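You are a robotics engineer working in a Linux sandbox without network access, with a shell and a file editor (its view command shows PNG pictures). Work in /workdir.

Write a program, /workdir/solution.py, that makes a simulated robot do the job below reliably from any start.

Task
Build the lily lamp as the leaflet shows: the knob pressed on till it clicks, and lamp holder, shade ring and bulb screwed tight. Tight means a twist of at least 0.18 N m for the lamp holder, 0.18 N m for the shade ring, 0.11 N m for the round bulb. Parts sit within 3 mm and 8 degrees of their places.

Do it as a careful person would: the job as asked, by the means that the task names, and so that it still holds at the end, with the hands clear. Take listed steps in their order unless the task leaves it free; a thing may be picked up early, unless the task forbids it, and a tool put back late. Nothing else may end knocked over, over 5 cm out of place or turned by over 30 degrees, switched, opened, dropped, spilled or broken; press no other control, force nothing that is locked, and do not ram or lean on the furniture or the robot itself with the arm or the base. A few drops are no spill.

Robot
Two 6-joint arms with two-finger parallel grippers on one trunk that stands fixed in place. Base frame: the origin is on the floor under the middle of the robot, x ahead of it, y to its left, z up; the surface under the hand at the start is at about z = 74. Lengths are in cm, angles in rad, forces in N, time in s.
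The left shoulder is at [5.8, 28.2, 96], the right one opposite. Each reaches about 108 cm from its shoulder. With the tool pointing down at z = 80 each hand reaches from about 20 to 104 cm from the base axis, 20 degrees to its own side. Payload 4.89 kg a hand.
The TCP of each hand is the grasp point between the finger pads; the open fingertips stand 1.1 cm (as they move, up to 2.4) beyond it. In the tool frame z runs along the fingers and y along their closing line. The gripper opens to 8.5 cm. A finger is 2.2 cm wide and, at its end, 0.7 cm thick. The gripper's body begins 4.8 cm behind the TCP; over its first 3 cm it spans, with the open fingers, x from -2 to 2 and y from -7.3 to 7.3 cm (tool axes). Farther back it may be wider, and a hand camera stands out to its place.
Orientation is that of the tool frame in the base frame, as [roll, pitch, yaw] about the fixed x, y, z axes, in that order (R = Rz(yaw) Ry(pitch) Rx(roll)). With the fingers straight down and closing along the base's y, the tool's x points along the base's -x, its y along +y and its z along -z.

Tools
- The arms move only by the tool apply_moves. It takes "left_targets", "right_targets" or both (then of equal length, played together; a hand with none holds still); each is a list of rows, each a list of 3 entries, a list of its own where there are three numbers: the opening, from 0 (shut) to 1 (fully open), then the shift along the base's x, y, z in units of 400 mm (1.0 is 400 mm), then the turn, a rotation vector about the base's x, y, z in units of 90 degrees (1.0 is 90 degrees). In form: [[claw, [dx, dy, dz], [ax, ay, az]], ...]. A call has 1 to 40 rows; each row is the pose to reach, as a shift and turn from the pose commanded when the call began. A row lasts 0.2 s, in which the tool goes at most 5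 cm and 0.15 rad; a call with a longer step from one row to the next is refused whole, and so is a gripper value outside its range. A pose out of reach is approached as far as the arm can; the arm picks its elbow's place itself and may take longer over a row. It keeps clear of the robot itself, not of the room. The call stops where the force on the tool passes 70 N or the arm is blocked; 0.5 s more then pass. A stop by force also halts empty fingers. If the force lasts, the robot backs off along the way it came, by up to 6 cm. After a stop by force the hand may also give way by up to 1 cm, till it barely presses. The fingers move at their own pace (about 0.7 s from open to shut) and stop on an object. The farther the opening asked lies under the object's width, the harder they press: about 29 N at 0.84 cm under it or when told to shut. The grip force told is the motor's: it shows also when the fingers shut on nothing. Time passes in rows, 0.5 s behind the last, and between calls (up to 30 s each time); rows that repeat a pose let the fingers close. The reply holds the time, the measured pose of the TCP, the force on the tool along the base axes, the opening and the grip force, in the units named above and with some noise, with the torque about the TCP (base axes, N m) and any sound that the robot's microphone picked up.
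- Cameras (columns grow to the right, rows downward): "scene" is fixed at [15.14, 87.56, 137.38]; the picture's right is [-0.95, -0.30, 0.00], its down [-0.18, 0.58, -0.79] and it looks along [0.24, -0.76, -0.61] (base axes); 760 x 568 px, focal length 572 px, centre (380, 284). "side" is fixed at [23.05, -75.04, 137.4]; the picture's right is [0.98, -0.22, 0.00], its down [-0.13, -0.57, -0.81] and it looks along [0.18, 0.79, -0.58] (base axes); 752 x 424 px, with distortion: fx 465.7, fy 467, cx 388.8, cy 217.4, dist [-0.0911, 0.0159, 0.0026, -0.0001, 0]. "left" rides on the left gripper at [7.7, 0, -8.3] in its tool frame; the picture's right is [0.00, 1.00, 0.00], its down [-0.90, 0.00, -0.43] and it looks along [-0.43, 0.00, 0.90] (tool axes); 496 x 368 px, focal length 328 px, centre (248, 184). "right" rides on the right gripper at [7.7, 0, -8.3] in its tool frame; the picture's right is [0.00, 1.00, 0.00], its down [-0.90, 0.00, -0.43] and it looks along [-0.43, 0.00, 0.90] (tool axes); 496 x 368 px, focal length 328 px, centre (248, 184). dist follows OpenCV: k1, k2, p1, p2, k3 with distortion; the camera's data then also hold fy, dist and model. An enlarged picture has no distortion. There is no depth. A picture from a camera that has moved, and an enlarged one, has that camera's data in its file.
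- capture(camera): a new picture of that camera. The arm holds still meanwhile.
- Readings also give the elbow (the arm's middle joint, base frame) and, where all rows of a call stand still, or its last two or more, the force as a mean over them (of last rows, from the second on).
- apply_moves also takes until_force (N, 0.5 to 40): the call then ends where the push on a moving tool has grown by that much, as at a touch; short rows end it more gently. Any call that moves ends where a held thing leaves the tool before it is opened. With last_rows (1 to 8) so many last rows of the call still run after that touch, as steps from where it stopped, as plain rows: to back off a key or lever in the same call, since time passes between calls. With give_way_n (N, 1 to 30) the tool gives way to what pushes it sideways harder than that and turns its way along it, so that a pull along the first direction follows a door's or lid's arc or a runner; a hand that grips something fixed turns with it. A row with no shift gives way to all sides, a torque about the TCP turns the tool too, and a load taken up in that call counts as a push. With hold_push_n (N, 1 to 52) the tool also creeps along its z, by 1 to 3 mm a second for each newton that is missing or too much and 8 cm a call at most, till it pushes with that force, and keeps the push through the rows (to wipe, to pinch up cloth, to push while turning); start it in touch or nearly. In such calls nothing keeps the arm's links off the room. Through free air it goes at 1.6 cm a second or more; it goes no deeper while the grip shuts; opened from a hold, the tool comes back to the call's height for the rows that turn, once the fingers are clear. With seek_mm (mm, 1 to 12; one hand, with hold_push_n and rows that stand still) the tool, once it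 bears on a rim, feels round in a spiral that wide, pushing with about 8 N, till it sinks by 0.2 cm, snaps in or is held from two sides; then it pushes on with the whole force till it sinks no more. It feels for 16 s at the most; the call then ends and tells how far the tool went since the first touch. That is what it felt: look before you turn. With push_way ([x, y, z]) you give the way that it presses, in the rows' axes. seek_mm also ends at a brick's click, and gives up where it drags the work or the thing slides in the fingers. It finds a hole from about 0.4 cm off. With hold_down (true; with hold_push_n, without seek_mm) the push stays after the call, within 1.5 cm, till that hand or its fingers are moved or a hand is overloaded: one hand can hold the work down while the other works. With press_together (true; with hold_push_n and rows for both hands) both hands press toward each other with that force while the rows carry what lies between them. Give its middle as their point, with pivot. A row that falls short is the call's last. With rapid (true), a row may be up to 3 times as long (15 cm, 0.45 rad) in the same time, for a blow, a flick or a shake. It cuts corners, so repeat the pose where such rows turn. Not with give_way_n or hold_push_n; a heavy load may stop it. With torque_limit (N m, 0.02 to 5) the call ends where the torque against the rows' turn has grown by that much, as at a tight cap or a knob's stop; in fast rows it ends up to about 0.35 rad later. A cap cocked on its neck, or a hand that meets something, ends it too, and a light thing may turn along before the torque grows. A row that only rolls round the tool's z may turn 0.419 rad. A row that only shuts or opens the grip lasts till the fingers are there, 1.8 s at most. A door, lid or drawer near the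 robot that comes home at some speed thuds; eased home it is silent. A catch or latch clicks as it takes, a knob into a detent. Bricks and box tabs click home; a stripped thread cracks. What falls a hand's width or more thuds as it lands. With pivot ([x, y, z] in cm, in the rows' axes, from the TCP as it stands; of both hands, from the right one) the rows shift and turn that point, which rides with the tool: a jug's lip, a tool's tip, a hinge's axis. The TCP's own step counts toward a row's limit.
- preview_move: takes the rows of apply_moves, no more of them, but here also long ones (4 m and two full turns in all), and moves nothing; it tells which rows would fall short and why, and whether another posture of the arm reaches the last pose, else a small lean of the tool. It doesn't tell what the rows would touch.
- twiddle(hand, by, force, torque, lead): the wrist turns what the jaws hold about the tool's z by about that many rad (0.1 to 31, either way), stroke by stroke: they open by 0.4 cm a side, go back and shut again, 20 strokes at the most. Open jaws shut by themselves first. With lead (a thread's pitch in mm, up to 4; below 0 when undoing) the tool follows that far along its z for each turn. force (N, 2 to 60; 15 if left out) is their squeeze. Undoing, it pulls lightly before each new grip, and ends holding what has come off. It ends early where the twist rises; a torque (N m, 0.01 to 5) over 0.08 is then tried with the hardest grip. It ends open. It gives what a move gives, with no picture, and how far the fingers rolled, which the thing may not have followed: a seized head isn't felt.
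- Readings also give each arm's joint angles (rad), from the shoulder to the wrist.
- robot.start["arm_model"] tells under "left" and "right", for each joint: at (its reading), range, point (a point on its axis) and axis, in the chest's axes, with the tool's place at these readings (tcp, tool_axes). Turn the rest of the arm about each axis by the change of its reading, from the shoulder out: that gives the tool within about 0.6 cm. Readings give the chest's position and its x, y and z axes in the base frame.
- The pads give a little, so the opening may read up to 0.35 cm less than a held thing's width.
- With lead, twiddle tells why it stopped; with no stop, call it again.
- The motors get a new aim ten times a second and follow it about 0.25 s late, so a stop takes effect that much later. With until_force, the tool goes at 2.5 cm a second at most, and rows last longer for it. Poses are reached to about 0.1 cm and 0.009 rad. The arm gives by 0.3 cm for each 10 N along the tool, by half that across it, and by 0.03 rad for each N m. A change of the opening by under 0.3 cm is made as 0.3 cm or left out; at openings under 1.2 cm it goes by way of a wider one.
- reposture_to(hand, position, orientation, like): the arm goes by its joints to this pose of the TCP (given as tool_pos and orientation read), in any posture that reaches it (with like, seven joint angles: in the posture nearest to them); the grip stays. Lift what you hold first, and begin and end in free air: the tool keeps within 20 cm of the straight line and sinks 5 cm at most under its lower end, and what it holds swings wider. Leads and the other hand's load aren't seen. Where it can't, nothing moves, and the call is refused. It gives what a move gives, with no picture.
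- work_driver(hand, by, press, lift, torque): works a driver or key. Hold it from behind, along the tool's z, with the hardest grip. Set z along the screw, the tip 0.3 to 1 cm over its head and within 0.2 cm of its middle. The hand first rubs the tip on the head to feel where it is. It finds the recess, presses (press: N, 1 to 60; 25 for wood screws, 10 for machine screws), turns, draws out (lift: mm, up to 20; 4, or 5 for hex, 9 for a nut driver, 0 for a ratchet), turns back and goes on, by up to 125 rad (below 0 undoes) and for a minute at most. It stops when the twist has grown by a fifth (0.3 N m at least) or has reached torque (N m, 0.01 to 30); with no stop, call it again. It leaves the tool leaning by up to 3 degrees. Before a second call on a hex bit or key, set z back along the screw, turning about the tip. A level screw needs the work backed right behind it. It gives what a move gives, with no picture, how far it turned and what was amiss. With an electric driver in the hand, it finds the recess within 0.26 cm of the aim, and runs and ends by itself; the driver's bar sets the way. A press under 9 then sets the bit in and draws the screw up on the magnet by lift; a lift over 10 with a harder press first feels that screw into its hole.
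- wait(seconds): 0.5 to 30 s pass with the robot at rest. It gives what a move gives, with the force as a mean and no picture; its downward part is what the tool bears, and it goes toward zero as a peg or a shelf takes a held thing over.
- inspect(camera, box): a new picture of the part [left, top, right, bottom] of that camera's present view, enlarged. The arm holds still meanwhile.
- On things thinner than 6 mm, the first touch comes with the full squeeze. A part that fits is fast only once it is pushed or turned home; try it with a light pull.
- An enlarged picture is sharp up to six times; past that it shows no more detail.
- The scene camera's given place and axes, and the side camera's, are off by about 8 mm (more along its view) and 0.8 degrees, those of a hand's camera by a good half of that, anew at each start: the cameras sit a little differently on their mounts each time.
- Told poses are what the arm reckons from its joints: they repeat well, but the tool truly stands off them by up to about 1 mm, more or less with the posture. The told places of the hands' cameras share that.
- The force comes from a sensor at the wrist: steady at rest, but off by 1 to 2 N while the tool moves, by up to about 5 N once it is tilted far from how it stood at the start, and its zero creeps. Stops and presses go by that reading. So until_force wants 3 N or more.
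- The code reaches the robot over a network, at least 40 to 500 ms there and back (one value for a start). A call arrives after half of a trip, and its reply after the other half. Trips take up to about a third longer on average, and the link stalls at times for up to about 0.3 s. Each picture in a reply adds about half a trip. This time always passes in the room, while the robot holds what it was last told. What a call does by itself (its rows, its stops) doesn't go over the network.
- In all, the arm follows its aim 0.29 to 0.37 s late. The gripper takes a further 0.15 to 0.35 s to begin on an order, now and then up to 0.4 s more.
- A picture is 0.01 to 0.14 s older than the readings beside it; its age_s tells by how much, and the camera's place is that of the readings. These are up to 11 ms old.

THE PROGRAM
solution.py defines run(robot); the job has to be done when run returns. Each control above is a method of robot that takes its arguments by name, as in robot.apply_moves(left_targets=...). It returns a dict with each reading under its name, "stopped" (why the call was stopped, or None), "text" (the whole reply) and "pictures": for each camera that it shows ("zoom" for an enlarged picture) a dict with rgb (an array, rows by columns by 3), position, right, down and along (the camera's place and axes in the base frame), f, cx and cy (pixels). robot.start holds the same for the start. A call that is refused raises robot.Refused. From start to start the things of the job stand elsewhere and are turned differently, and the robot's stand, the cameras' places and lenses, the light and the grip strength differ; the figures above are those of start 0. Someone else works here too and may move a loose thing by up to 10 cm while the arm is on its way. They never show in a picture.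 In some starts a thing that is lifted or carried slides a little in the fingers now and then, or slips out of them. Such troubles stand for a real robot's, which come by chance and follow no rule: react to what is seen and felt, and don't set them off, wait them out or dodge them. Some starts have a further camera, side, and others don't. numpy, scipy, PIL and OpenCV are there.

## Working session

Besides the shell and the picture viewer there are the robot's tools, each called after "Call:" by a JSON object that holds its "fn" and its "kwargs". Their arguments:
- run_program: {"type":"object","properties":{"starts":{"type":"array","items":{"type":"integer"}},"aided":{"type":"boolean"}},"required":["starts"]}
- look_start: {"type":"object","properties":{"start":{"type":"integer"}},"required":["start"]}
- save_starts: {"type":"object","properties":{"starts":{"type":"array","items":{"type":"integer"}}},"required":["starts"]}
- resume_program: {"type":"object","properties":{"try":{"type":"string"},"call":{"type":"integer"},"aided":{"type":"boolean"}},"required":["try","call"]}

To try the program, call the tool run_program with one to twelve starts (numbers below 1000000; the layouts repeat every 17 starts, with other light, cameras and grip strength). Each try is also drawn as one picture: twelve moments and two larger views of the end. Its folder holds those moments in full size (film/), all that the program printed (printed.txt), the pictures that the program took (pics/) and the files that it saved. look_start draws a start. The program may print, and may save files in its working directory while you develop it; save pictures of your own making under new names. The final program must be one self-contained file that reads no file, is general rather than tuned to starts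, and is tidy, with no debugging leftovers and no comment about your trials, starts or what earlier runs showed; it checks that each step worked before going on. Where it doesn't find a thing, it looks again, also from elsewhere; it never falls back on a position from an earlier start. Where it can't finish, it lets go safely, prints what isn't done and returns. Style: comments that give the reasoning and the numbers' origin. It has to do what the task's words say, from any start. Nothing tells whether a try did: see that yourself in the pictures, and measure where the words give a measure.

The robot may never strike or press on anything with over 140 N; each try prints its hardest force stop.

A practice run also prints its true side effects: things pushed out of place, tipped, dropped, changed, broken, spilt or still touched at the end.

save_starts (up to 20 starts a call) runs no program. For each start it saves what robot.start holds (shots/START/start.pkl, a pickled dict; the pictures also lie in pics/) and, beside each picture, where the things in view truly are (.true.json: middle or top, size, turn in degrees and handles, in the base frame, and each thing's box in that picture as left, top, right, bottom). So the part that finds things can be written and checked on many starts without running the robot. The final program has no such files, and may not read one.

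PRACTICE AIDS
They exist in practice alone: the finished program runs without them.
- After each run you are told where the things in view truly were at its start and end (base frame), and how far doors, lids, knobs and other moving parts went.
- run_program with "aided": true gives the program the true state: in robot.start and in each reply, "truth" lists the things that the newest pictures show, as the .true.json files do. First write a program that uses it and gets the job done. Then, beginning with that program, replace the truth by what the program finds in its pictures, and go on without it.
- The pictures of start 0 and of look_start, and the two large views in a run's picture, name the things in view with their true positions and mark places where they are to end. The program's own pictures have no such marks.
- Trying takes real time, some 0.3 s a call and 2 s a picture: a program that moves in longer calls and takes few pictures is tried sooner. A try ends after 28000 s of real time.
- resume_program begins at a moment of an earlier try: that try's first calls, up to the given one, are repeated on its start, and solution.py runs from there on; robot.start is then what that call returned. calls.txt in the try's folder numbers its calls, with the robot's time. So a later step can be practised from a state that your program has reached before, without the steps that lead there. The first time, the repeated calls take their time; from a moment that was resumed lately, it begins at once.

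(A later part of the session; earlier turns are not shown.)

View /workdir/v/a.png

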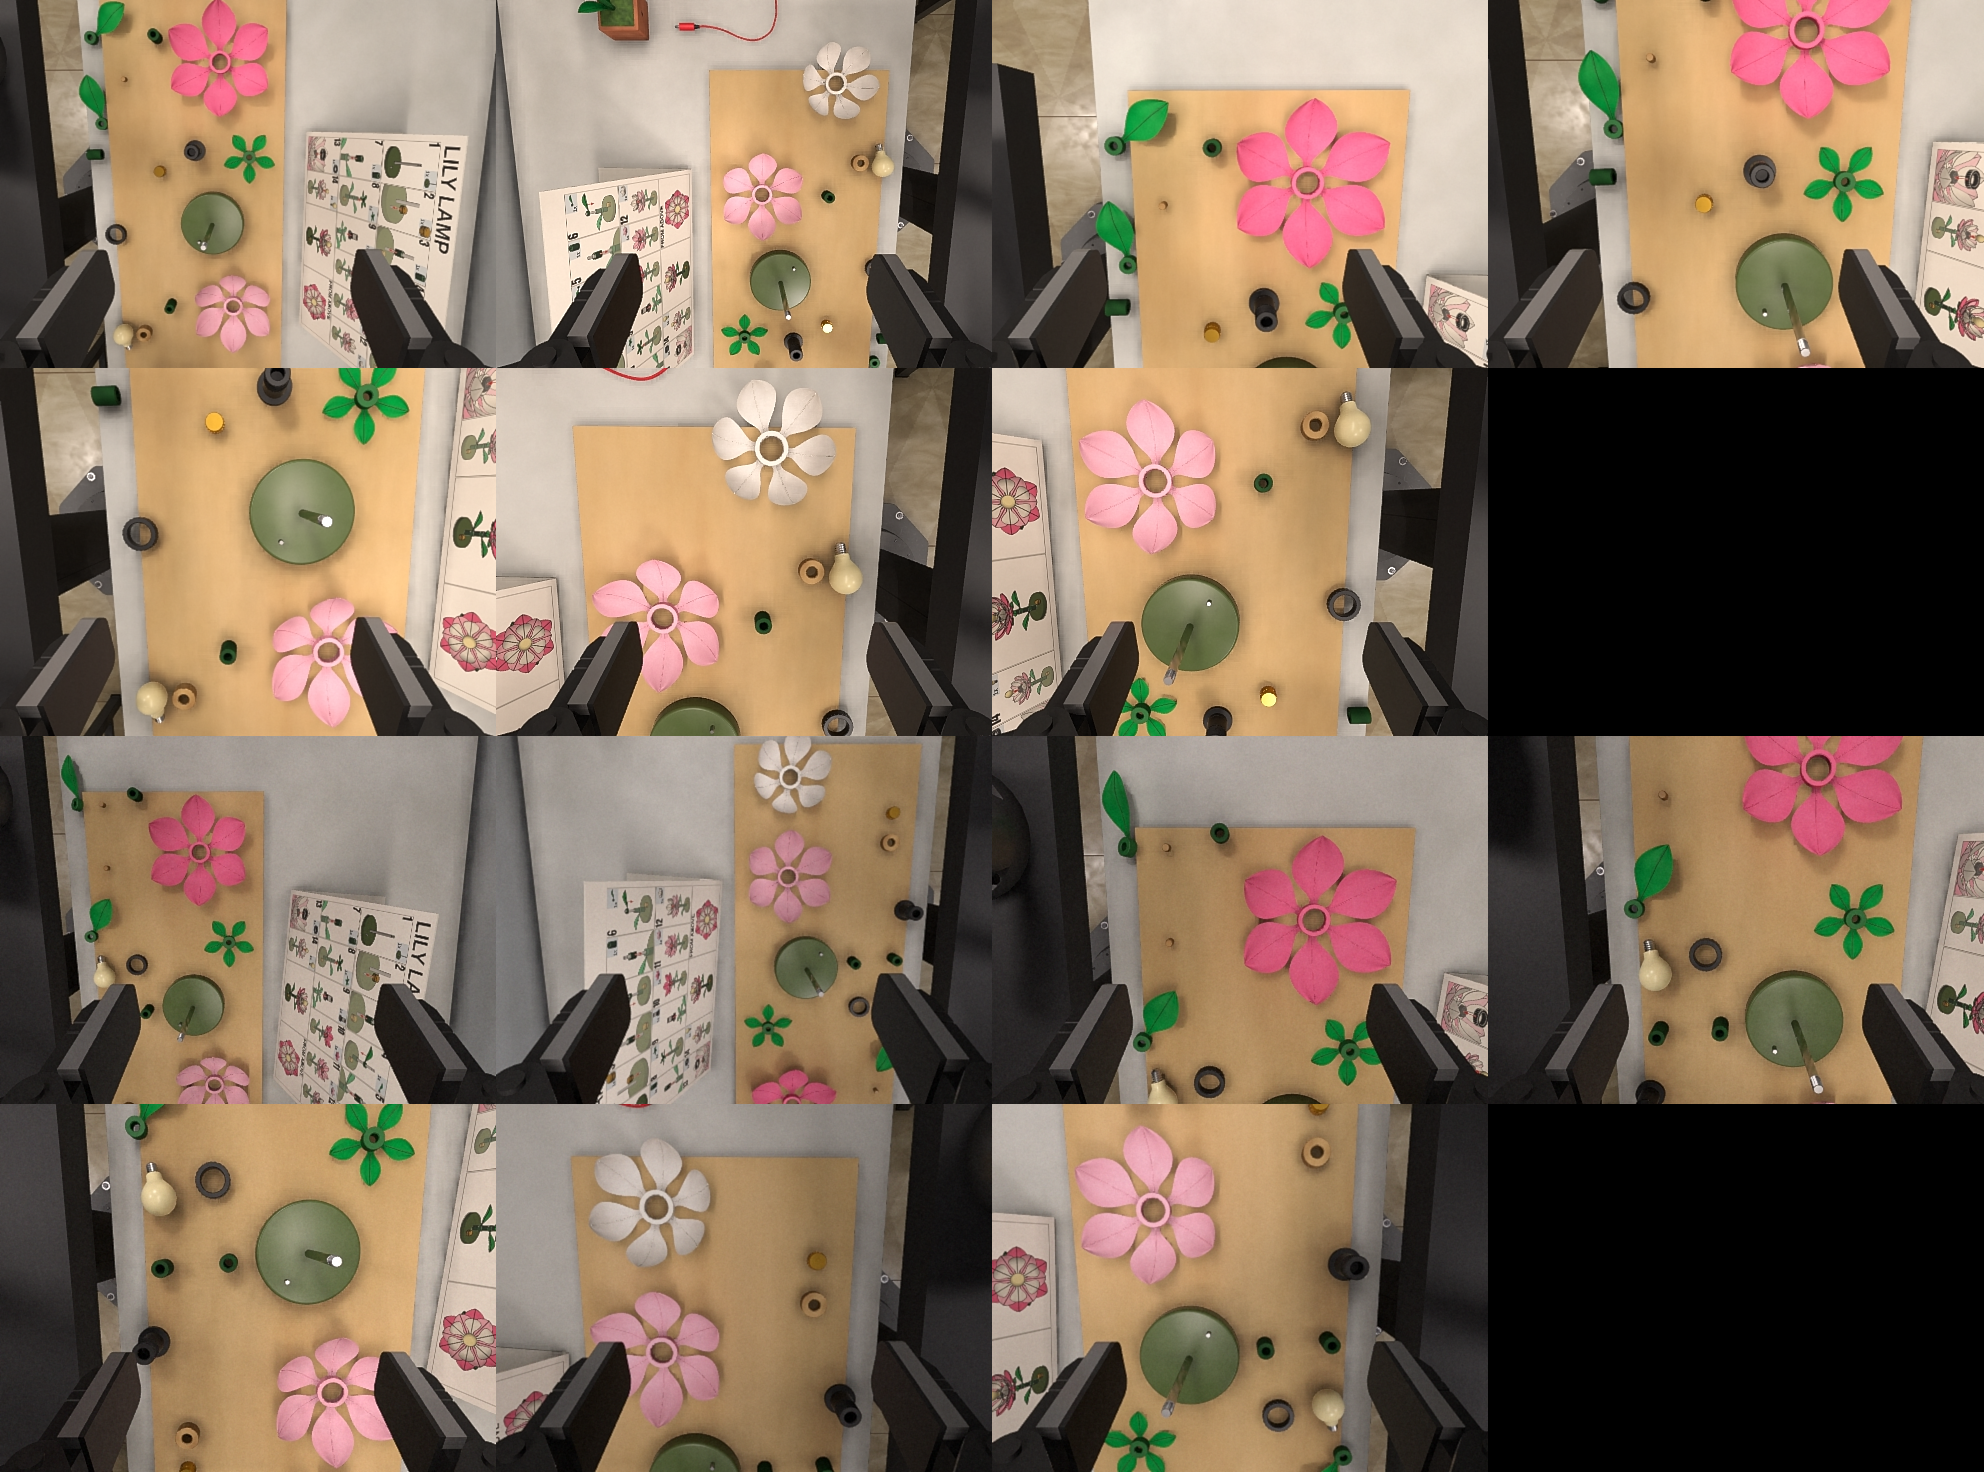

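View /workdir/v/b.png

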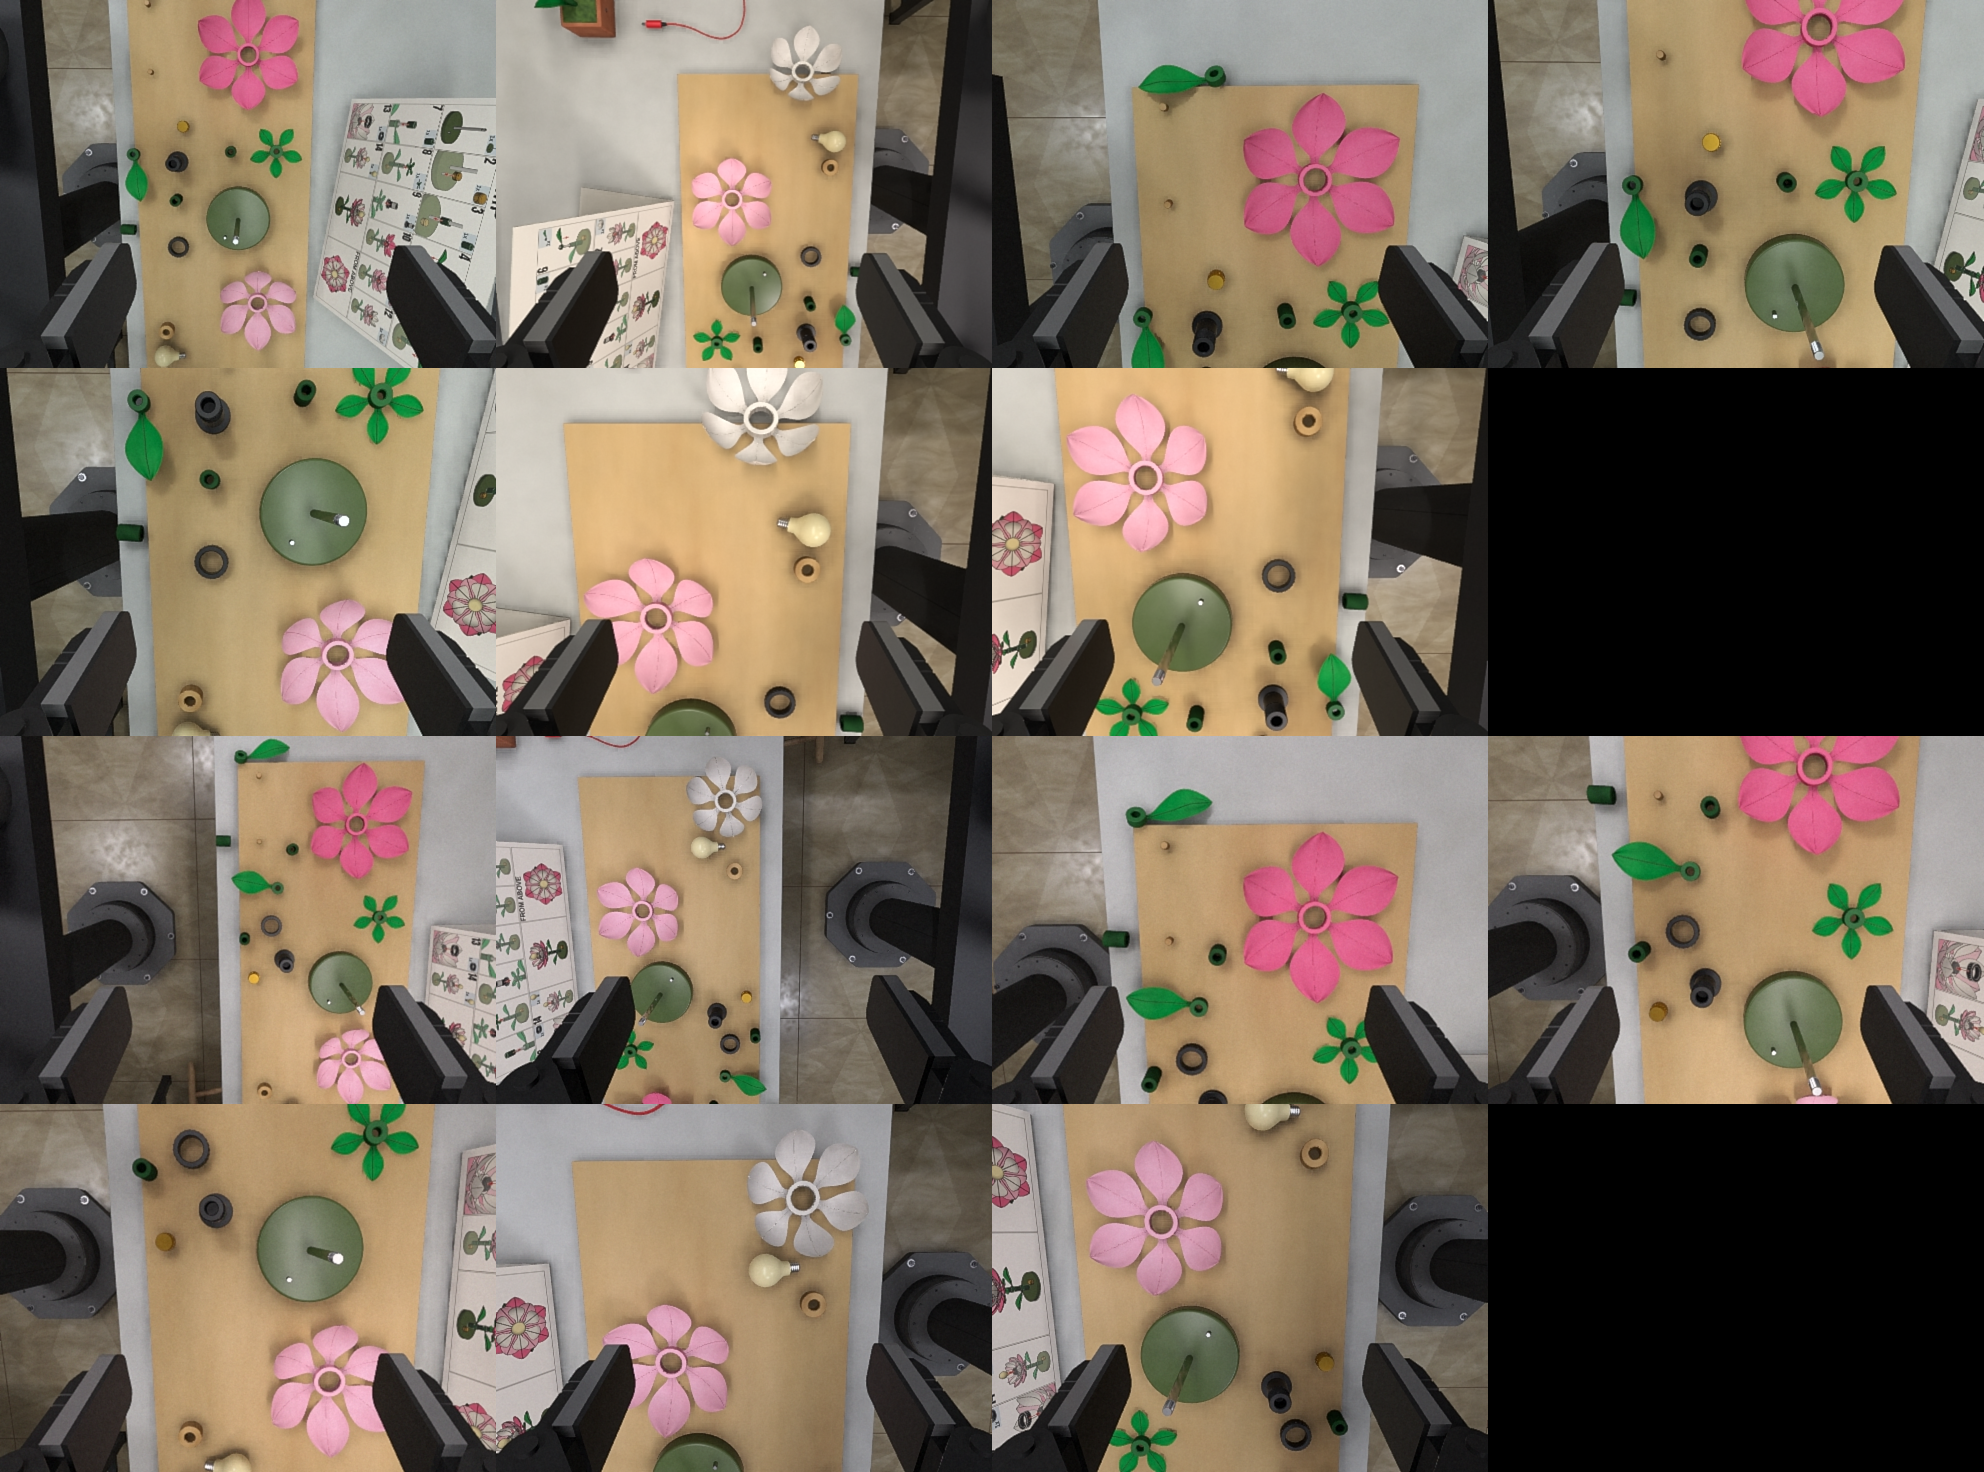

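```bash
cd /workdir && grep -l twiddle dev/*.py; cat dev/x1.py; tail -5 runs/013_start9/calls.txt | cut -c1-200; tail -32 runs/013_start9/printed.txt | cut -c1-420
```

```text
dev/e5.py
def run(robot):
    l=Link(robot); L=Arm(l,'left'); R=Arm(l,'right'); F=np.array([58.5,0.5])
    show(L,'start')
    screw(L,2.65,'holder',F,0.3)
    L.set_fingers(3.5); show(L,'open'); L.go(shift(z=8)@L.pose)
    for a,xy,yaw,goal,seat,n in ((L,[61,31.5],-90,-90,89.8,'large'),(R,[63,-18.5],-90,-60,90.8,'medium'),(R,[46.0,-40.3],128,-90,91.8,'small')):
        if n=='medium': park(L)
        if n=='small':
            o=[t for t in l.call('capture',camera='scene')['truth'] if 'small' in t['name']]
            if o: xy=o[0]['centre'][:2]; print(xy)
        yaw=wrap(yaw,60); goal=wrap(goal,60)
        a.opening=4.9; travel(a,D([*xy,79],yaw)); a.feel(D([*xy,77.2],yaw),3); show(a,n+' touch'); a.set_fingers(0); show(a,'grip'); off=a.pose[2,3]-74.9
        travel(a,D([*F,94.5+off],goal)); a.go(D([*F,94.5+off],goal)); show(a,'hover')
        t=a.feel(D([*F,seat-0.4+off],goal),4); show(a,f'put {t} bottom {a.pose[2,3]-off:.2f}')
        a.set_fingers(4.9); a.go(shift(z=10)@a.pose); tr(l,'whorl','foot')
    park(R); a=L; xy=[46.4,14.5]
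    a.opening=5; travel(a,D([*xy,79],90)); a.feel(D([*xy,74.9+0.3+2.21],90),3); a.set_fingers(0); show(a,'ring grip'); off=a.pose[2,3]-74.9
    T=a.rolled(D([*F,94.5+off]),-2.9); travel(a,T); a.go(T)
    t=a.feel(shift(z=-2)@T,4,step=0.2); show(a,f'put {t} bottom {a.pose[2,3]-off:.2f}')
    screw(a,4.15,'ring',F,0.3,strokes=12)
    a.set_fingers(5); show(a,'open'); a.go(shift(z=10)@a.pose); park(a); tr(l,'whorl','foot','bulb','ring'); zoom(l,'scene',[*F,92],10)
262 522.0 s apply_moves
263 526.7 s apply_moves
264 526.8 s capture
265 527.0 s capture
266 527.2 s inspect
    [('lamp foot', [58.6, 0.5, 82.4], -107.0, 0), ('stem leaf', [58.0, 4.5, 81.2], 97.0, 0), ('stem leaf', [58.6, -3.6, 85.2], -89.0, 0), ('green sta', [58.4, 0.0, 88.5], -108.0, 0), ('large pet', [60.7, 31.7, 76.8], -90.0, 0), ('medium pe', [62.8, -18.2, 77.1], -90.0, 0), ('small pet', [45.7, -39.3, 77.3], 128.0, 0), ('lamp hold', [58.6, 0.5, 91.5], 48.0, 0)]
open t 362.4 p [58.56  0.45 94.66] roll -0.96 F [ 0.  -0.6  1. ] M [ 0.05  0.01 -0.03] gap 3.51 []
large touch t 370.1 p [61.05 31.52 77.56] roll 0.58 F [ 0.2 -0.1  0.2] M [-0.02  0.   -0.01] gap 4.92 []
grip t 372.4 p [60.96 31.5  77.67] roll 0.58 F [-0.3  0.7  2.6] M [-0.07  0.07 -0.02] gap 4.08 []
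hover t 378.3 p [58.43  0.52 97.26] roll 0.05 F [-0.1  0.  -0.1] M [-0.04 -0.01 -0.02] gap 4.08 []
put True bottom 93.86 t 379.7 p [58.41  0.56 96.63] roll 0.05 F [-0.8 -0.1 -0.1] M [-0.02 -0.1  -0.01] gap 4.08 []
    [('lamp foot', [58.5, 0.4, 82.4], -107.0, 0), ('large pet', [57.5, 1.0, 94.8], -93.0, 36), ('medium pe', [62.8, -18.2, 77.1], -90.0, 0), ('small pet', [45.7, -39.3, 77.3], 128.0, 0)]
medium touch t 394.1 p [ 63.01 -18.52  77.58] roll 0.69 F [ 0.7 -0.2  1.6] M [0.03 0.09 0.03] gap 4.92 []
grip t 395.8 p [ 63.   -18.53  77.63] roll 0.69 F [ 0.1 -0.4  3.1] M [0.02 0.12 0.03] gap 4.08 []
hover t 401.1 p [58.57  0.51 97.22] roll 0.48 F [0.3 0.  0. ] M [-0.01  0.06  0.01] gap 4.08 []
put True bottom 93.89 t 402.5 p [58.53  0.52 96.62] roll 0.48 F [ 0.2 -0.5  0.2] M [0.08 0.03 0.01] gap 4.08 []
    [('lamp foot', [58.5, 0.4, 82.4], -107.0, 0), ('large pet', [58.6, 0.4, 91.6], -92.0, 0), ('medium pe', [58.5, 0.4, 93.1], -63.0, 0), ('small pet', [45.7, -39.3, 77.3], 128.0, 0)]
[45.7, -39.3]
small touch t 413.1 p [ 45.69 -39.24  77.55] roll -0.42 F [ 0.9 -0.2  1.8] M [0.04 0.07 0.  ] gap 4.89 []
grip t 415.4 p [ 45.7  -39.25  77.63] roll -0.42 F [-0.1 -0.4  3.6] M [ 0.06  0.05 -0.01] gap 4.08 []
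hover t 422.2 p [58.48  0.52 97.24] roll 1.00 F [0.4 0.  0.5] M [0.01 0.07 0.01] gap 4.08 []
put True bottom 92.08 t 424.4 p [58.54  0.47 94.81] roll 1.00 F [ 0.2 -0.6  1.4] M [0.09 0.03 0.02] gap 4.08 []
    [('lamp foot', [58.5, 0.4, 82.4], -107.0, 0), ('large pet', [58.6, 0.4, 91.6], -92.0, 0), ('medium pe', [58.5, 0.4, 93.1], -63.0, 0), ('small pet', [58.5, 0.5, 94.5], 91.0, 0)]
ring grip t 441.9 p [46.44 14.54 77.47] roll -1.89 F [-0.1 -0.1  2.9] M [0.05 0.01 0.  ] gap 4.11 []
put True bottom 93.97 t 449.3 p [58.49  0.49 96.54] roll -2.90 F [ 0.1 -0.7  0.8] M [0.09 0.05 0.  ] gap 4.11 []
turn None t 453.4 p [58.61  0.48 96.22] roll 2.91 F [ 3.5 -1.   1.4] M [-0.15 -0.03  0.01] gap 4.08 []
    [('large pet', [58.5, 0.6, 91.6], -92.0, 0), ('medium pe', [58.5, 0.5, 93.1], -61.0, 0), ('small pet', [58.6, 0.5, 94.5], 91.0, 0), ('shade rin', [58.5, 0.5, 94.2], 4.0, 0)]
turn None t 467.7 p [58.5   0.48 95.9 ] roll 2.90 F [ 0.  -0.2  3.2] M [0.22 0.01 0.  ] gap 4.05 []
    [('large pet', [58.4, 0.6, 91.6], -92.0, 0), ('medium pe', [58.5, 0.5, 93.1], -61.0, 0), ('small pet', [58.5, 0.5, 94.5], 91.0, 0), ('shade rin', [58.5, 0.5, 94.1], 32.0, 0)]
turn None t 480.5 p [58.5   0.51 95.6 ] roll 2.90 F [0.1 0.4 4.4] M [-0.06  0.11  0.01] gap 4.08 []
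    [('large pet', [58.4, 0.6, 91.6], -92.0, 0), ('medium pe', [58.5, 0.5, 93.1], -61.0, 0), ('small pet', [58.5, 0.5, 94.5], 91.0, 0), ('shade rin', [58.5, 0.5, 93.9], 59.0, 0)]
turn stopped in row 4 (left hand): the torque grew by the amount  t 490.3 p [58.56  0.51 95.43] roll -2.30 F [0.4 2.6 3.4] M [-0.09 -0.39 -0.05] gap 4.05 []
    [('large pet', [58.5, 0.5, 91.5], -82.0, 0), ('medium pe', [58.5, 0.5, 93.1], -51.0, 0), ('small pet', [58.6, 0.5, 94.5], 101.0, 0), ('shade rin', [58.5, 0.5, 93.9], 31.0, 0)]
ramp [(-2.295, 0.29), (-2.255, 0.35), (-2.218, 0.28), (-2.175, 0.3), (-2.135, 0.25), (-2.094, 0.28), (-2.058, 0.38), (-2.012, 0.27), (-1.976, 0.28), (-1.937, 0.37), (-1.897, 0.33), (-1.855, 0.23), (-1.813, 0.26), (-1.773, 0.17), (-1.742, 0.35), (-1.698, 0.36), (-1.655, 0.28), (-1.62, 0.36), (-1.576, 0.35), (-1.538, 0.39), (-1.496, 0.37), (-1.461, 0.3), (-1.417, 0.34), (-1.377, 0.21), (-1.337, 0.32), (-1.299, 0.32), (
    [('lamp foot', [58.6, 0.5, 82.4], -142.0, 0), ('stem leaf', [60.5, 4.0, 81.2], 61.0, 0), ('stem leaf', [56.2, -2.9, 85.2], -125.0, 0), ('green sta', [58.1, 0.2, 88.5], -144.0, 0), ('large pet', [58.6, 0.5, 91.5], -134.0, 0), ('medium pe', [58.5, 0.4, 93.1], -105.0, 0), ('small pet', [58.6, 0.4, 94.5], 45.0, 0), ('shade rin', [58.6, 0.5, 93.9], -37.0, 0)]
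open t 520.4 p [58.55  0.46 95.43] roll -1.13 F [-0.2 -0.4 -0.1] M [ 0.02 -0.02 -0.02] gap 4.95 []
    [('lamp foot', [58.6, 0.5, 82.4], -142.0, 0), ('large pet', [58.6, 0.5, 91.5], -134.0, 0), ('medium pe', [58.5, 0.4, 93.1], -105.0, 0), ('small pet', [58.6, 0.4, 94.5], 45.0, 0), ('shade rin', [58.6, 0.5, 93.9], -37.0, 0), ('round bul', [50.4, -21.4, 76.5], -63.0, 71)]
```

```bash
cd /workdir && cat dev/e4h.py | head -70; grep -n "twiddle" -A3 dev/e*.py | head -30; for r in 007 008 009 010 011 012 013; do echo $r; head -1 runs/${r}_start9/calls.txt | cut -c1-150; wc -l runs/${r}_start9/calls.txt; done
```

```text
def tipof(g): return np.interp(g,[0,1.2,2.2,3.2,4.2,5.5,8.5],[2.39,2.43,2.41,2.33,2.21,2.0,1.1])
F=np.array([58.5,0.5]); L='left'; Rr='right'
def pick(b,h,xy,w,zt,yaw,z0=74.9):
    z=z0+zt+tipof(w)
    b.go(h,[*b.pose(h)[0][:2],100]); b.go(h,[*xy,100],down(yaw),claw=(w+0.8)/8.5,hold=2)
    b.go(h,[*xy,z+1.5],down(yaw)); b.go(h,[*xy,z],down(yaw),until_force=4)
    b.go(h,claw=0,hold=4); b.show(h,'grip'); off=b.pose(h)[0][2]-z0
    b.go(h,[*xy,100],down(yaw)); return off
def side(b,tag,z,half=8): b.snap('scene',tag,[*F,z],half)
def put(b,h,xy,ztop,zend,off,yaw,w,tag,force=6,zmin=85.5):
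    b.go(h,[*xy,max(100,ztop+off+2)],down(yaw)); b.go(h,[*xy,ztop+off+0.5],down(yaw),hold=2); b.go(h,[*xy,ztop+off+0.5],down(yaw),hold=1)
    b.go(h,[*xy,max(zmin,zend+off)],down(yaw),step=0.3,until_force=force); b.show(h,tag+' put'); print('   bottom at',b.pose(h)[0][2]-off)
def free(b,h,w,tag,z):
    b.go(h,claw=(w+0.8)/8.5,hold=4); b.show(h,tag+' open'); b.rel(h,[0,0,12]); side(b,tag,z)
def tr(b,*names):
    r=b.r.capture(camera='scene')
    print('   ',[(t['name'][:9],t['centre'],t['yaw'],t['tilt']) for t in r['truth'] if any(n in t['name'] for n in names) and 'lily' not in t['name']])
def roll(b,h,by,claw,step=0.41,pre=0,**k):
    n=int(np.ceil(abs(by)/step)); z=b.pose(h)[1][:,2]; b.claw[h]=claw
    rows=[[claw,[0,0,0],[0,0,0]]]*pre+[[claw,[0,0,0],(z*by*i/n/(np.pi/2)).tolist()] for i in range(1,n+1)]
    return b.call('apply_moves',**{h+'_targets':rows},**k)
def room(b,h):
    q=b.last[h+'_joint angles'][6]*(1 if h=='right' else -1)
    return 2.9-q,-2.9-q
def screw(b,h,w,name,goal,step=0.25,strokes=8,push=4):
    for i in range(strokes):
        if i:
            b.go(h,claw=(w+0.8)/8.5); roll(b,h,room(b,h)[1],(w+0.8)/8.5); b.go(h,claw=0)
        m0=b.last[h+'_moment'][2]
        r=roll(b,h,room(b,h)[0],0,step=step,hold_push_n=push,torque_limit=0.06); b.show(h,'turn')
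        tr(b,name)
        if r['stopped']: break
    o=[]
    for k in range(25):
        roll(b,h,0.04,0); o.append((b.last[h+'_joint angles'][6],b.last[h+'_moment'][2],b.last.get('heard','')))
        if -b.last[h+'_moment'][2]>goal: break
    print(o); tr(b,'foot','leaf','calyx','whorl',name)
dev/e5.py:14:        r=b.call('twiddle',hand=L,by=6.3,force=20,torque=0.24,lead=1.5); b.show(L,'twiddle'); print('   bottom at',b.pose(L)[0][2]-off); print(r['text'][r['text'].index('chest axes'):]);print(r['stopped'])
dev/e5.py-15-        tr(b,'foot','leaf','calyx','holder')
dev/e5.py-16-    side(b,'h',90,5)
007
1 3.1 s apply_moves
183 runs/007_start9/calls.txt
008
1 1.3 s apply_moves
52 runs/008_start9/calls.txt
009
1 1.3 s apply_moves
82 runs/009_start9/calls.txt
010
1 1.3 s apply_moves
128 runs/010_start9/calls.txt
011
1 1.3 s apply_moves
146 runs/011_start9/calls.txt
012
1 1.3 s apply_moves
272 runs/012_start9/calls.txt
013
1 1.3 s apply_moves
266 runs/013_start9/calls.txt
```

```bash
cd /workdir && cut -c1-330 runs/011_start9/printed.txt | head -50; cat dev/e7.py | head -30; cat runs/013_start9/printed.txt | head -24 | cut -c1-900
```

```text
back t 314.8 p [58.53, 0.47, 94.9] o [3.135, 0.009, -0.707] F [-0.4, -0.2, -0.2] M [0.0, -0.07, 0.0] gap 3.45 0.1 stop  {}
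shut t 316.1 p [58.51, 0.48, 94.92] o [3.136, 0.007, -0.707] F [2.0, 1.9, 0.4] M [0.03, 0.02, 0.01] gap 2.67 35.3 stop  {}
turn t 320.1 p [58.51, 0.47, 94.83] o [-3.14, 0.005, -0.227] F [-0.7, 0.8, 3.7] M [0.04, -0.06, 0.04] gap 2.67 35.7 stop  {}
None -2.901
    [('lamp foot', [58.5, 0.5, 82.4], -90.0, 0), ('stem leaf', [56.8, 4.1, 81.2], 115.0, 0), ('stem leaf', [59.9, -3.3, 85.2], -71.0, 0), ('green sta', [58.5, 0.0, 88.5], -89.0, 0), ('lamp hold', [58.5, 0.5, 91.5], 138.0, 0)]
back t 326.4 p [58.46, 0.47, 94.6] o [-3.14, 0.005, -0.702] F [-0.3, 0.1, 0.2] M [-0.04, -0.04, 0.0] gap 3.36 0.1 stop  {}
shut t 327.9 p [58.51, 0.52, 94.62] o [3.137, 0.007, -0.702] F [1.2, 2.1, 0.5] M [-0.03, -0.07, 0.0] gap 2.67 36.0 stop  {}
turn t 329.4 p [58.51, 0.49, 94.59] o [3.138, 0.003, -1.583] F [0.4, -0.7, 0.1] M [-0.1, -0.03, -0.34] gap 2.64 35.0 stop row 4 (left hand): the torque grew by t {}
stopped in row 4 (left hand): the torque grew by the amount asked; the commanded pose is now the measured one 2.028
    [('lamp foot', [58.5, 0.5, 82.4], -89.0, 0), ('stem leaf', [56.7, 4.2, 81.2], 115.0, 0), ('stem leaf', [59.9, -3.3, 85.2], -70.0, 0), ('green sta', [58.5, 0.0, 88.5], -89.0, 0), ('lamp hold', [58.5, 0.5, 91.5], 77.0, 0)]
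slow t 330.6 p [58.51, 0.49, 94.59] o [3.138, 0.004, -1.595] F [-0.3, 0.2, -0.2] M [-0.06, -0.04, -0.39] gap 2.64 36.0 stop row 3 (left hand): the torque grew by t {}
stopped in row 3 (left hand): the torque grew by the amount asked; the commanded pose is now the measured one 2.016
wait t 331.8 p [58.51, 0.49, 94.59] o [3.138, 0.003, -1.588] F [-0.6, -0.1, -0.3] M [-0.03, -0.06, -0.25] gap 2.64 35.6 stop  {}
    [('lamp foot', [58.5, 0.5, 82.4], -89.0, 0), ('stem leaf', [56.7, 4.2, 81.2], 115.0, 0), ('stem leaf', [59.9, -3.3, 85.2], -70.0, 0), ('green sta', [58.5, 0.0, 88.5], -89.0, 0), ('lamp hold', [58.5, 0.5, 91.5], 76.0, 0)]
slow t 333.0 p [58.51, 0.49, 94.59] o [3.138, 0.003, -1.597] F [-0.3, 0.0, -0.3] M [0.0, -0.03, -0.28] gap 2.64 36.4 stop row 2 (left hand): the torque grew by t {}
stopped in row 2 (left hand): the torque grew by the amount asked; the commanded pose is now the measured one 2.012
wait t 334.1 p [58.51, 0.49, 94.59] o [3.138, 0.003, -1.594] F [-0.1, 0.1, -0.7] M [-0.03, 0.0, -0.19] gap 2.64 36.0 stop  {}
    [('lamp foot', [58.5, 0.5, 82.4], -89.0, 0), ('stem leaf', [56.7, 4.2, 81.2], 115.0, 0), ('stem leaf', [59.9, -3.3, 85.2], -70.0, 0), ('green sta', [58.5, 0.0, 88.5], -89.0, 0), ('lamp hold', [58.5, 0.5, 91.5], 76.0, 0)]
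slow t 335.3 p [58.51, 0.49, 94.59] o [3.138, 0.003, -1.602] F [0.4, 0.1, -0.3] M [-0.04, 0.07, -0.25] gap 2.64 36.4 stop row 2 (left hand): the torque grew by t {}
stopped in row 2 (left hand): the torque grew by the amount asked; the commanded pose is now the measured one 2.007
wait t 336.4 p [58.51, 0.49, 94.59] o [3.138, 0.003, -1.597] F [0.4, 0.0, -0.1] M [-0.01, 0.09, -0.19] gap 2.64 35.8 stop  {}
    [('lamp foot', [58.5, 0.5, 82.4], -89.0, 0), ('stem leaf', [56.7, 4.2, 81.2], 115.0, 0), ('stem leaf', [59.9, -3.3, 85.2], -70.0, 0), ('green sta', [58.5, 0.0, 88.5], -89.0, 0), ('lamp hold', [58.5, 0.5, 91.5], 76.0, 0)]
def run(robot):
    b = Rob(robot)
    roll(b,L,room(b,L)[1],3.4/8.5); b.go(L,claw=0)
    screw(b,L,2.67,'holder',0.27); free(b,L,2.67,'holder',90)
    def pk(h,xy,yaw):
        b.go(h,[*b.pose(h)[0][:2],106]); b.go(h,[*xy,106],down(yaw),claw=4.7/8.5); b.go(h,[*xy,78.5],down(yaw)); b.go(h,[*xy,77.3],down(yaw),step=0.2,until_force=3); b.show(h,'touch')
        b.go(h,claw=0); b.show(h,'grip'); off=b.pose(h)[0][2]-74.9; b.go(h,[*xy,106],down(yaw)); return off
    off=pk(L,[60.7,31.7],30); put(b,L,F,94,89.5,off,30,4.1,'large',4); free(b,L,4.0,'large',92)
    b.go(L,[50,40,106],down(0))
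    off=pk(Rr,[62.8,-18.2],30); put(b,Rr,F,94,90.5,off,0,4.1,'medium',4); free(b,Rr,4.0,'medium',92)
    off=pk(Rr,[45.7,-39.3],38); put(b,Rr,F,94,91.5,off,30,4.1,'small',4); free(b,Rr,4.0,'small',92)
    tr(b,'foot','leaf','calyx','whorl')
    psi=np.radians(-63); a=np.array([-np.cos(psi)*0.9455,-np.sin(psi)*0.9455,0.3256]); g=np.array([50.4,-21.4,76.5])+1.25*a
    R=down(-63,20); b.go(Rr,[*g[:2],108],R,claw=5.2/8.5); b.snap(Rr,'bulb'); b.go(Rr,g-R[:,2]*5,R); b.go(Rr,g-R[:,2]*1.3,R,until_force=4); b.go(Rr,claw=0); b.show(Rr,'bulb')
    b.rel(Rr,[0,0,12]); R=down(0,-51); g=np.array([42.9,-24.4,74.9+4.55]); b.go(Rr,g-R[:,2]*1.3+[0,0,8],R); b.go(Rr,g-R[:,2]*1.3+[0,0,2],R,hold=2); b.snap(Rr,'over'); b.snap('scene','over',g,6)
    b.go(Rr,g-R[:,2]*1.3-[0,0,0.3],R,step=0.2,until_force=3); b.show(Rr,'in stand'); print(b.pose(Rr)[0]+R[:,2]*1.3); b.go(Rr,claw=5.2/8.5); b.go(Rr,b.pose(Rr)[0]-R[:,2]*6); tr(b,'bulb'); b.snap('scene','stand',g,5)
    b.go(Rr,[43,-30,100],down())
    off=pick(b,L,[46,14.8],4.11,0.35,0); put(b,L,F,94,92.5,off,60,4.1,'ring',4); side(b,'ring',94,6)
    screw(b,L,4.11,'ring',0.27,strokes=10); free(b,L,4.1,'ring',94)
    b.go(L,[50,40,108],down(0))
start t 311.1 p [58.5   0.45 94.91] roll 2.68 F [-0.6 -0.4  0.5] M [ 0.04 -0.06  0.  ] gap 3.96 []
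turn None t 322.8 p [58.42  0.51 94.81] roll 2.90 F [-3.1 -0.1  2.7] M [-0.05 -0.09  0.05] gap 2.67 []
    [('large pet', [60.7, 31.7, 76.8], -90.0, 0), ('medium pe', [62.8, -18.2, 77.1], -90.0, 0), ('small pet', [45.7, -39.3, 77.3], 128.0, 0), ('lamp hold', [58.5, 0.5, 91.5], 138.0, 0)]
turn stopped in row 3 (left hand): the torque grew by the amount  t 332.4 p [58.52  0.47 94.67] roll -2.15 F [-0.6  0.2  0.3] M [ 0.01 -0.08 -0.18] gap 2.67 []
    [('large pet', [60.7, 31.7, 76.8], -90.0, 0), ('medium pe', [62.8, -18.2, 77.1], -90.0, 0), ('small pet', [45.7, -39.3, 77.3], 128.0, 0), ('lamp hold', [58.5, 0.5, 91.5], 95.0, 0)]
ramp [(-2.124, 0.2), (-2.084, 0.18), (-2.046, 0.22), (-2.005, 0.23), (-1.967, 0.25), (-1.932, 0.3), (-1.894, 0.34), (-1.852, 0.38), (-1.813, 0.34), (-1.768, 0.33), (-1.731, 0.28), (-1.689, 0.24), (-1.649, 0.24), (-1.611, 0.25), (-1.574, 0.37), (-1.536, 0.42), (-1.494, 0.44), (-1.452, 0.45), (-1.412, 0.45), (-1.375, 0.4), (-1.333, 0.42), (-1.293, 0.42), (-1.255, 0.4), (-1.206, 0.25), (-1.175, 0.39), (-1.133, 0.41), (-1.087, 0.22), (-1.056, 0.42), (-1.014, 0.35), (-0.97, 0.34)]
    [('lamp foot', [58.6, 0.5, 82.4], -107.0, 0), ('stem leaf', [58.0, 4.5, 81.2], 97.0, 0), ('stem leaf', [58.6, -3.6, 85.2], -89.0, 0), ('green sta', [58.4, 0.0, 88.5], -108.0, 0), ('large pet', [60.7, 31.7, 76.8], -90.0, 0), ('medium pe', [62.8, -18.2, 77.1], -90.0, 0), ('small pet', [45.7, -39.3, 77.3], 128.0, 0), ('lamp hold', [58.6, 0.5, 91.5], 48.0, 0)]
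open t 362.4 p [58.56  0.45 94.66] roll -0.96 F [ 0.  -0.6  1. ] M [ 0.05  0.01 -0.03] gap 3.51 []
large touch t 370.1 p [61.05 31.52 77.56] roll 0.58 F [ 0.2 -0.1  0.2] M [-0.02  0.   -0.01] gap 4.92 []
grip t 372.4 p [60.96 31.5  77.67] roll 0.58 F [-0.3  0.7  2.6] M [-0.07  0.07 -0.02] gap 4.08 []
hover t 378.3 p [58.43  0.52 97.26] roll 0.05 F [-0.1  0.  -0.1] M [-0.04 -0.01 -0.02] gap 4.08 []
put True bottom 93.86 t 379.7 p [58.41  0.56 96.63] roll 0.05 F [-0.8 -0.1 -0.1] M [-0.02 -0.1  -0.01] gap 4.08 []
    [('lamp foot', [58.5, 0.4, 82.4], -107.0, 0), ('large pet', [57.5, 1.0, 94.8], -93.0, 36), ('medium pe', [62.8, -18.2, 77.1], -90.0, 0), ('small pet', [45.7, -39.3, 77.3], 128.0, 0)]
medium touch t 394.1 p [ 63.01 -18.52  77.58] roll 0.69 F [ 0.7 -0.2  1.6] M [0.03 0.09 0.03] gap 4.92 []
grip t 395.8 p [ 63.   -18.53  77.63] roll 0.69 F [ 0.1 -0.4  3.1] M [0.02 0.12 0.03] gap 4.08 []
hover t 401.1 p [58.57  0.51 97.22] roll 0.48 F [0.3 0.  0. ] M [-0.01  0.06  0.01] gap 4.08 []
put True bottom 93.89 t 402.5 p [58.53  0.52 96.62] roll 0.48 F [ 0.2 -0.5  0.2] M [0.08 0.03 0.01] gap 4.08 []
    [('lamp foot', [58.5, 0.4, 82.4], -107.0, 0), ('large pet', [58.6, 0.4, 91.6], -92.0, 0), ('medium pe', [58.5, 0.4, 93.1], -63.0, 0), ('small pet', [45.7, -39.3, 77.3], 128.0, 0)]
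[45.7, -39.3]
small touch t 413.1 p [ 45.69 -39.24  77.55] roll -0.42 F [ 0.9 -0.2  1.8] M [0.04 0.07 0.  ] gap 4.89 []
grip t 415.4 p [ 45.7  -39.25  77.63] roll -0.42 F [-0.1 -0.4  3.6] M [ 0.06  0.05 -0.01] gap 4.08 []
hover t 422.2 p [58.48  0.52 97.24] roll 1.00 F [0.4 0.  0.5] M [0.01 0.07 0.01] gap 4.08 []
put True bottom 92.08 t 424.4 p [58.54  0.47 94.81] roll 1.00 F [ 0.2 -0.6  1.4] M [0.09 0.03 0.02] gap 4.08 []
    [('lamp foot', [58.5, 0.4, 82.4], -107.0, 0), ('large pet', [58.6, 0.4, 91.6], -92.0, 0), ('medium pe', [58.5, 0.4, 93.1], -63.0, 0), ('small pet', [58.5, 0.5, 94.5], 91.0, 0)]
```

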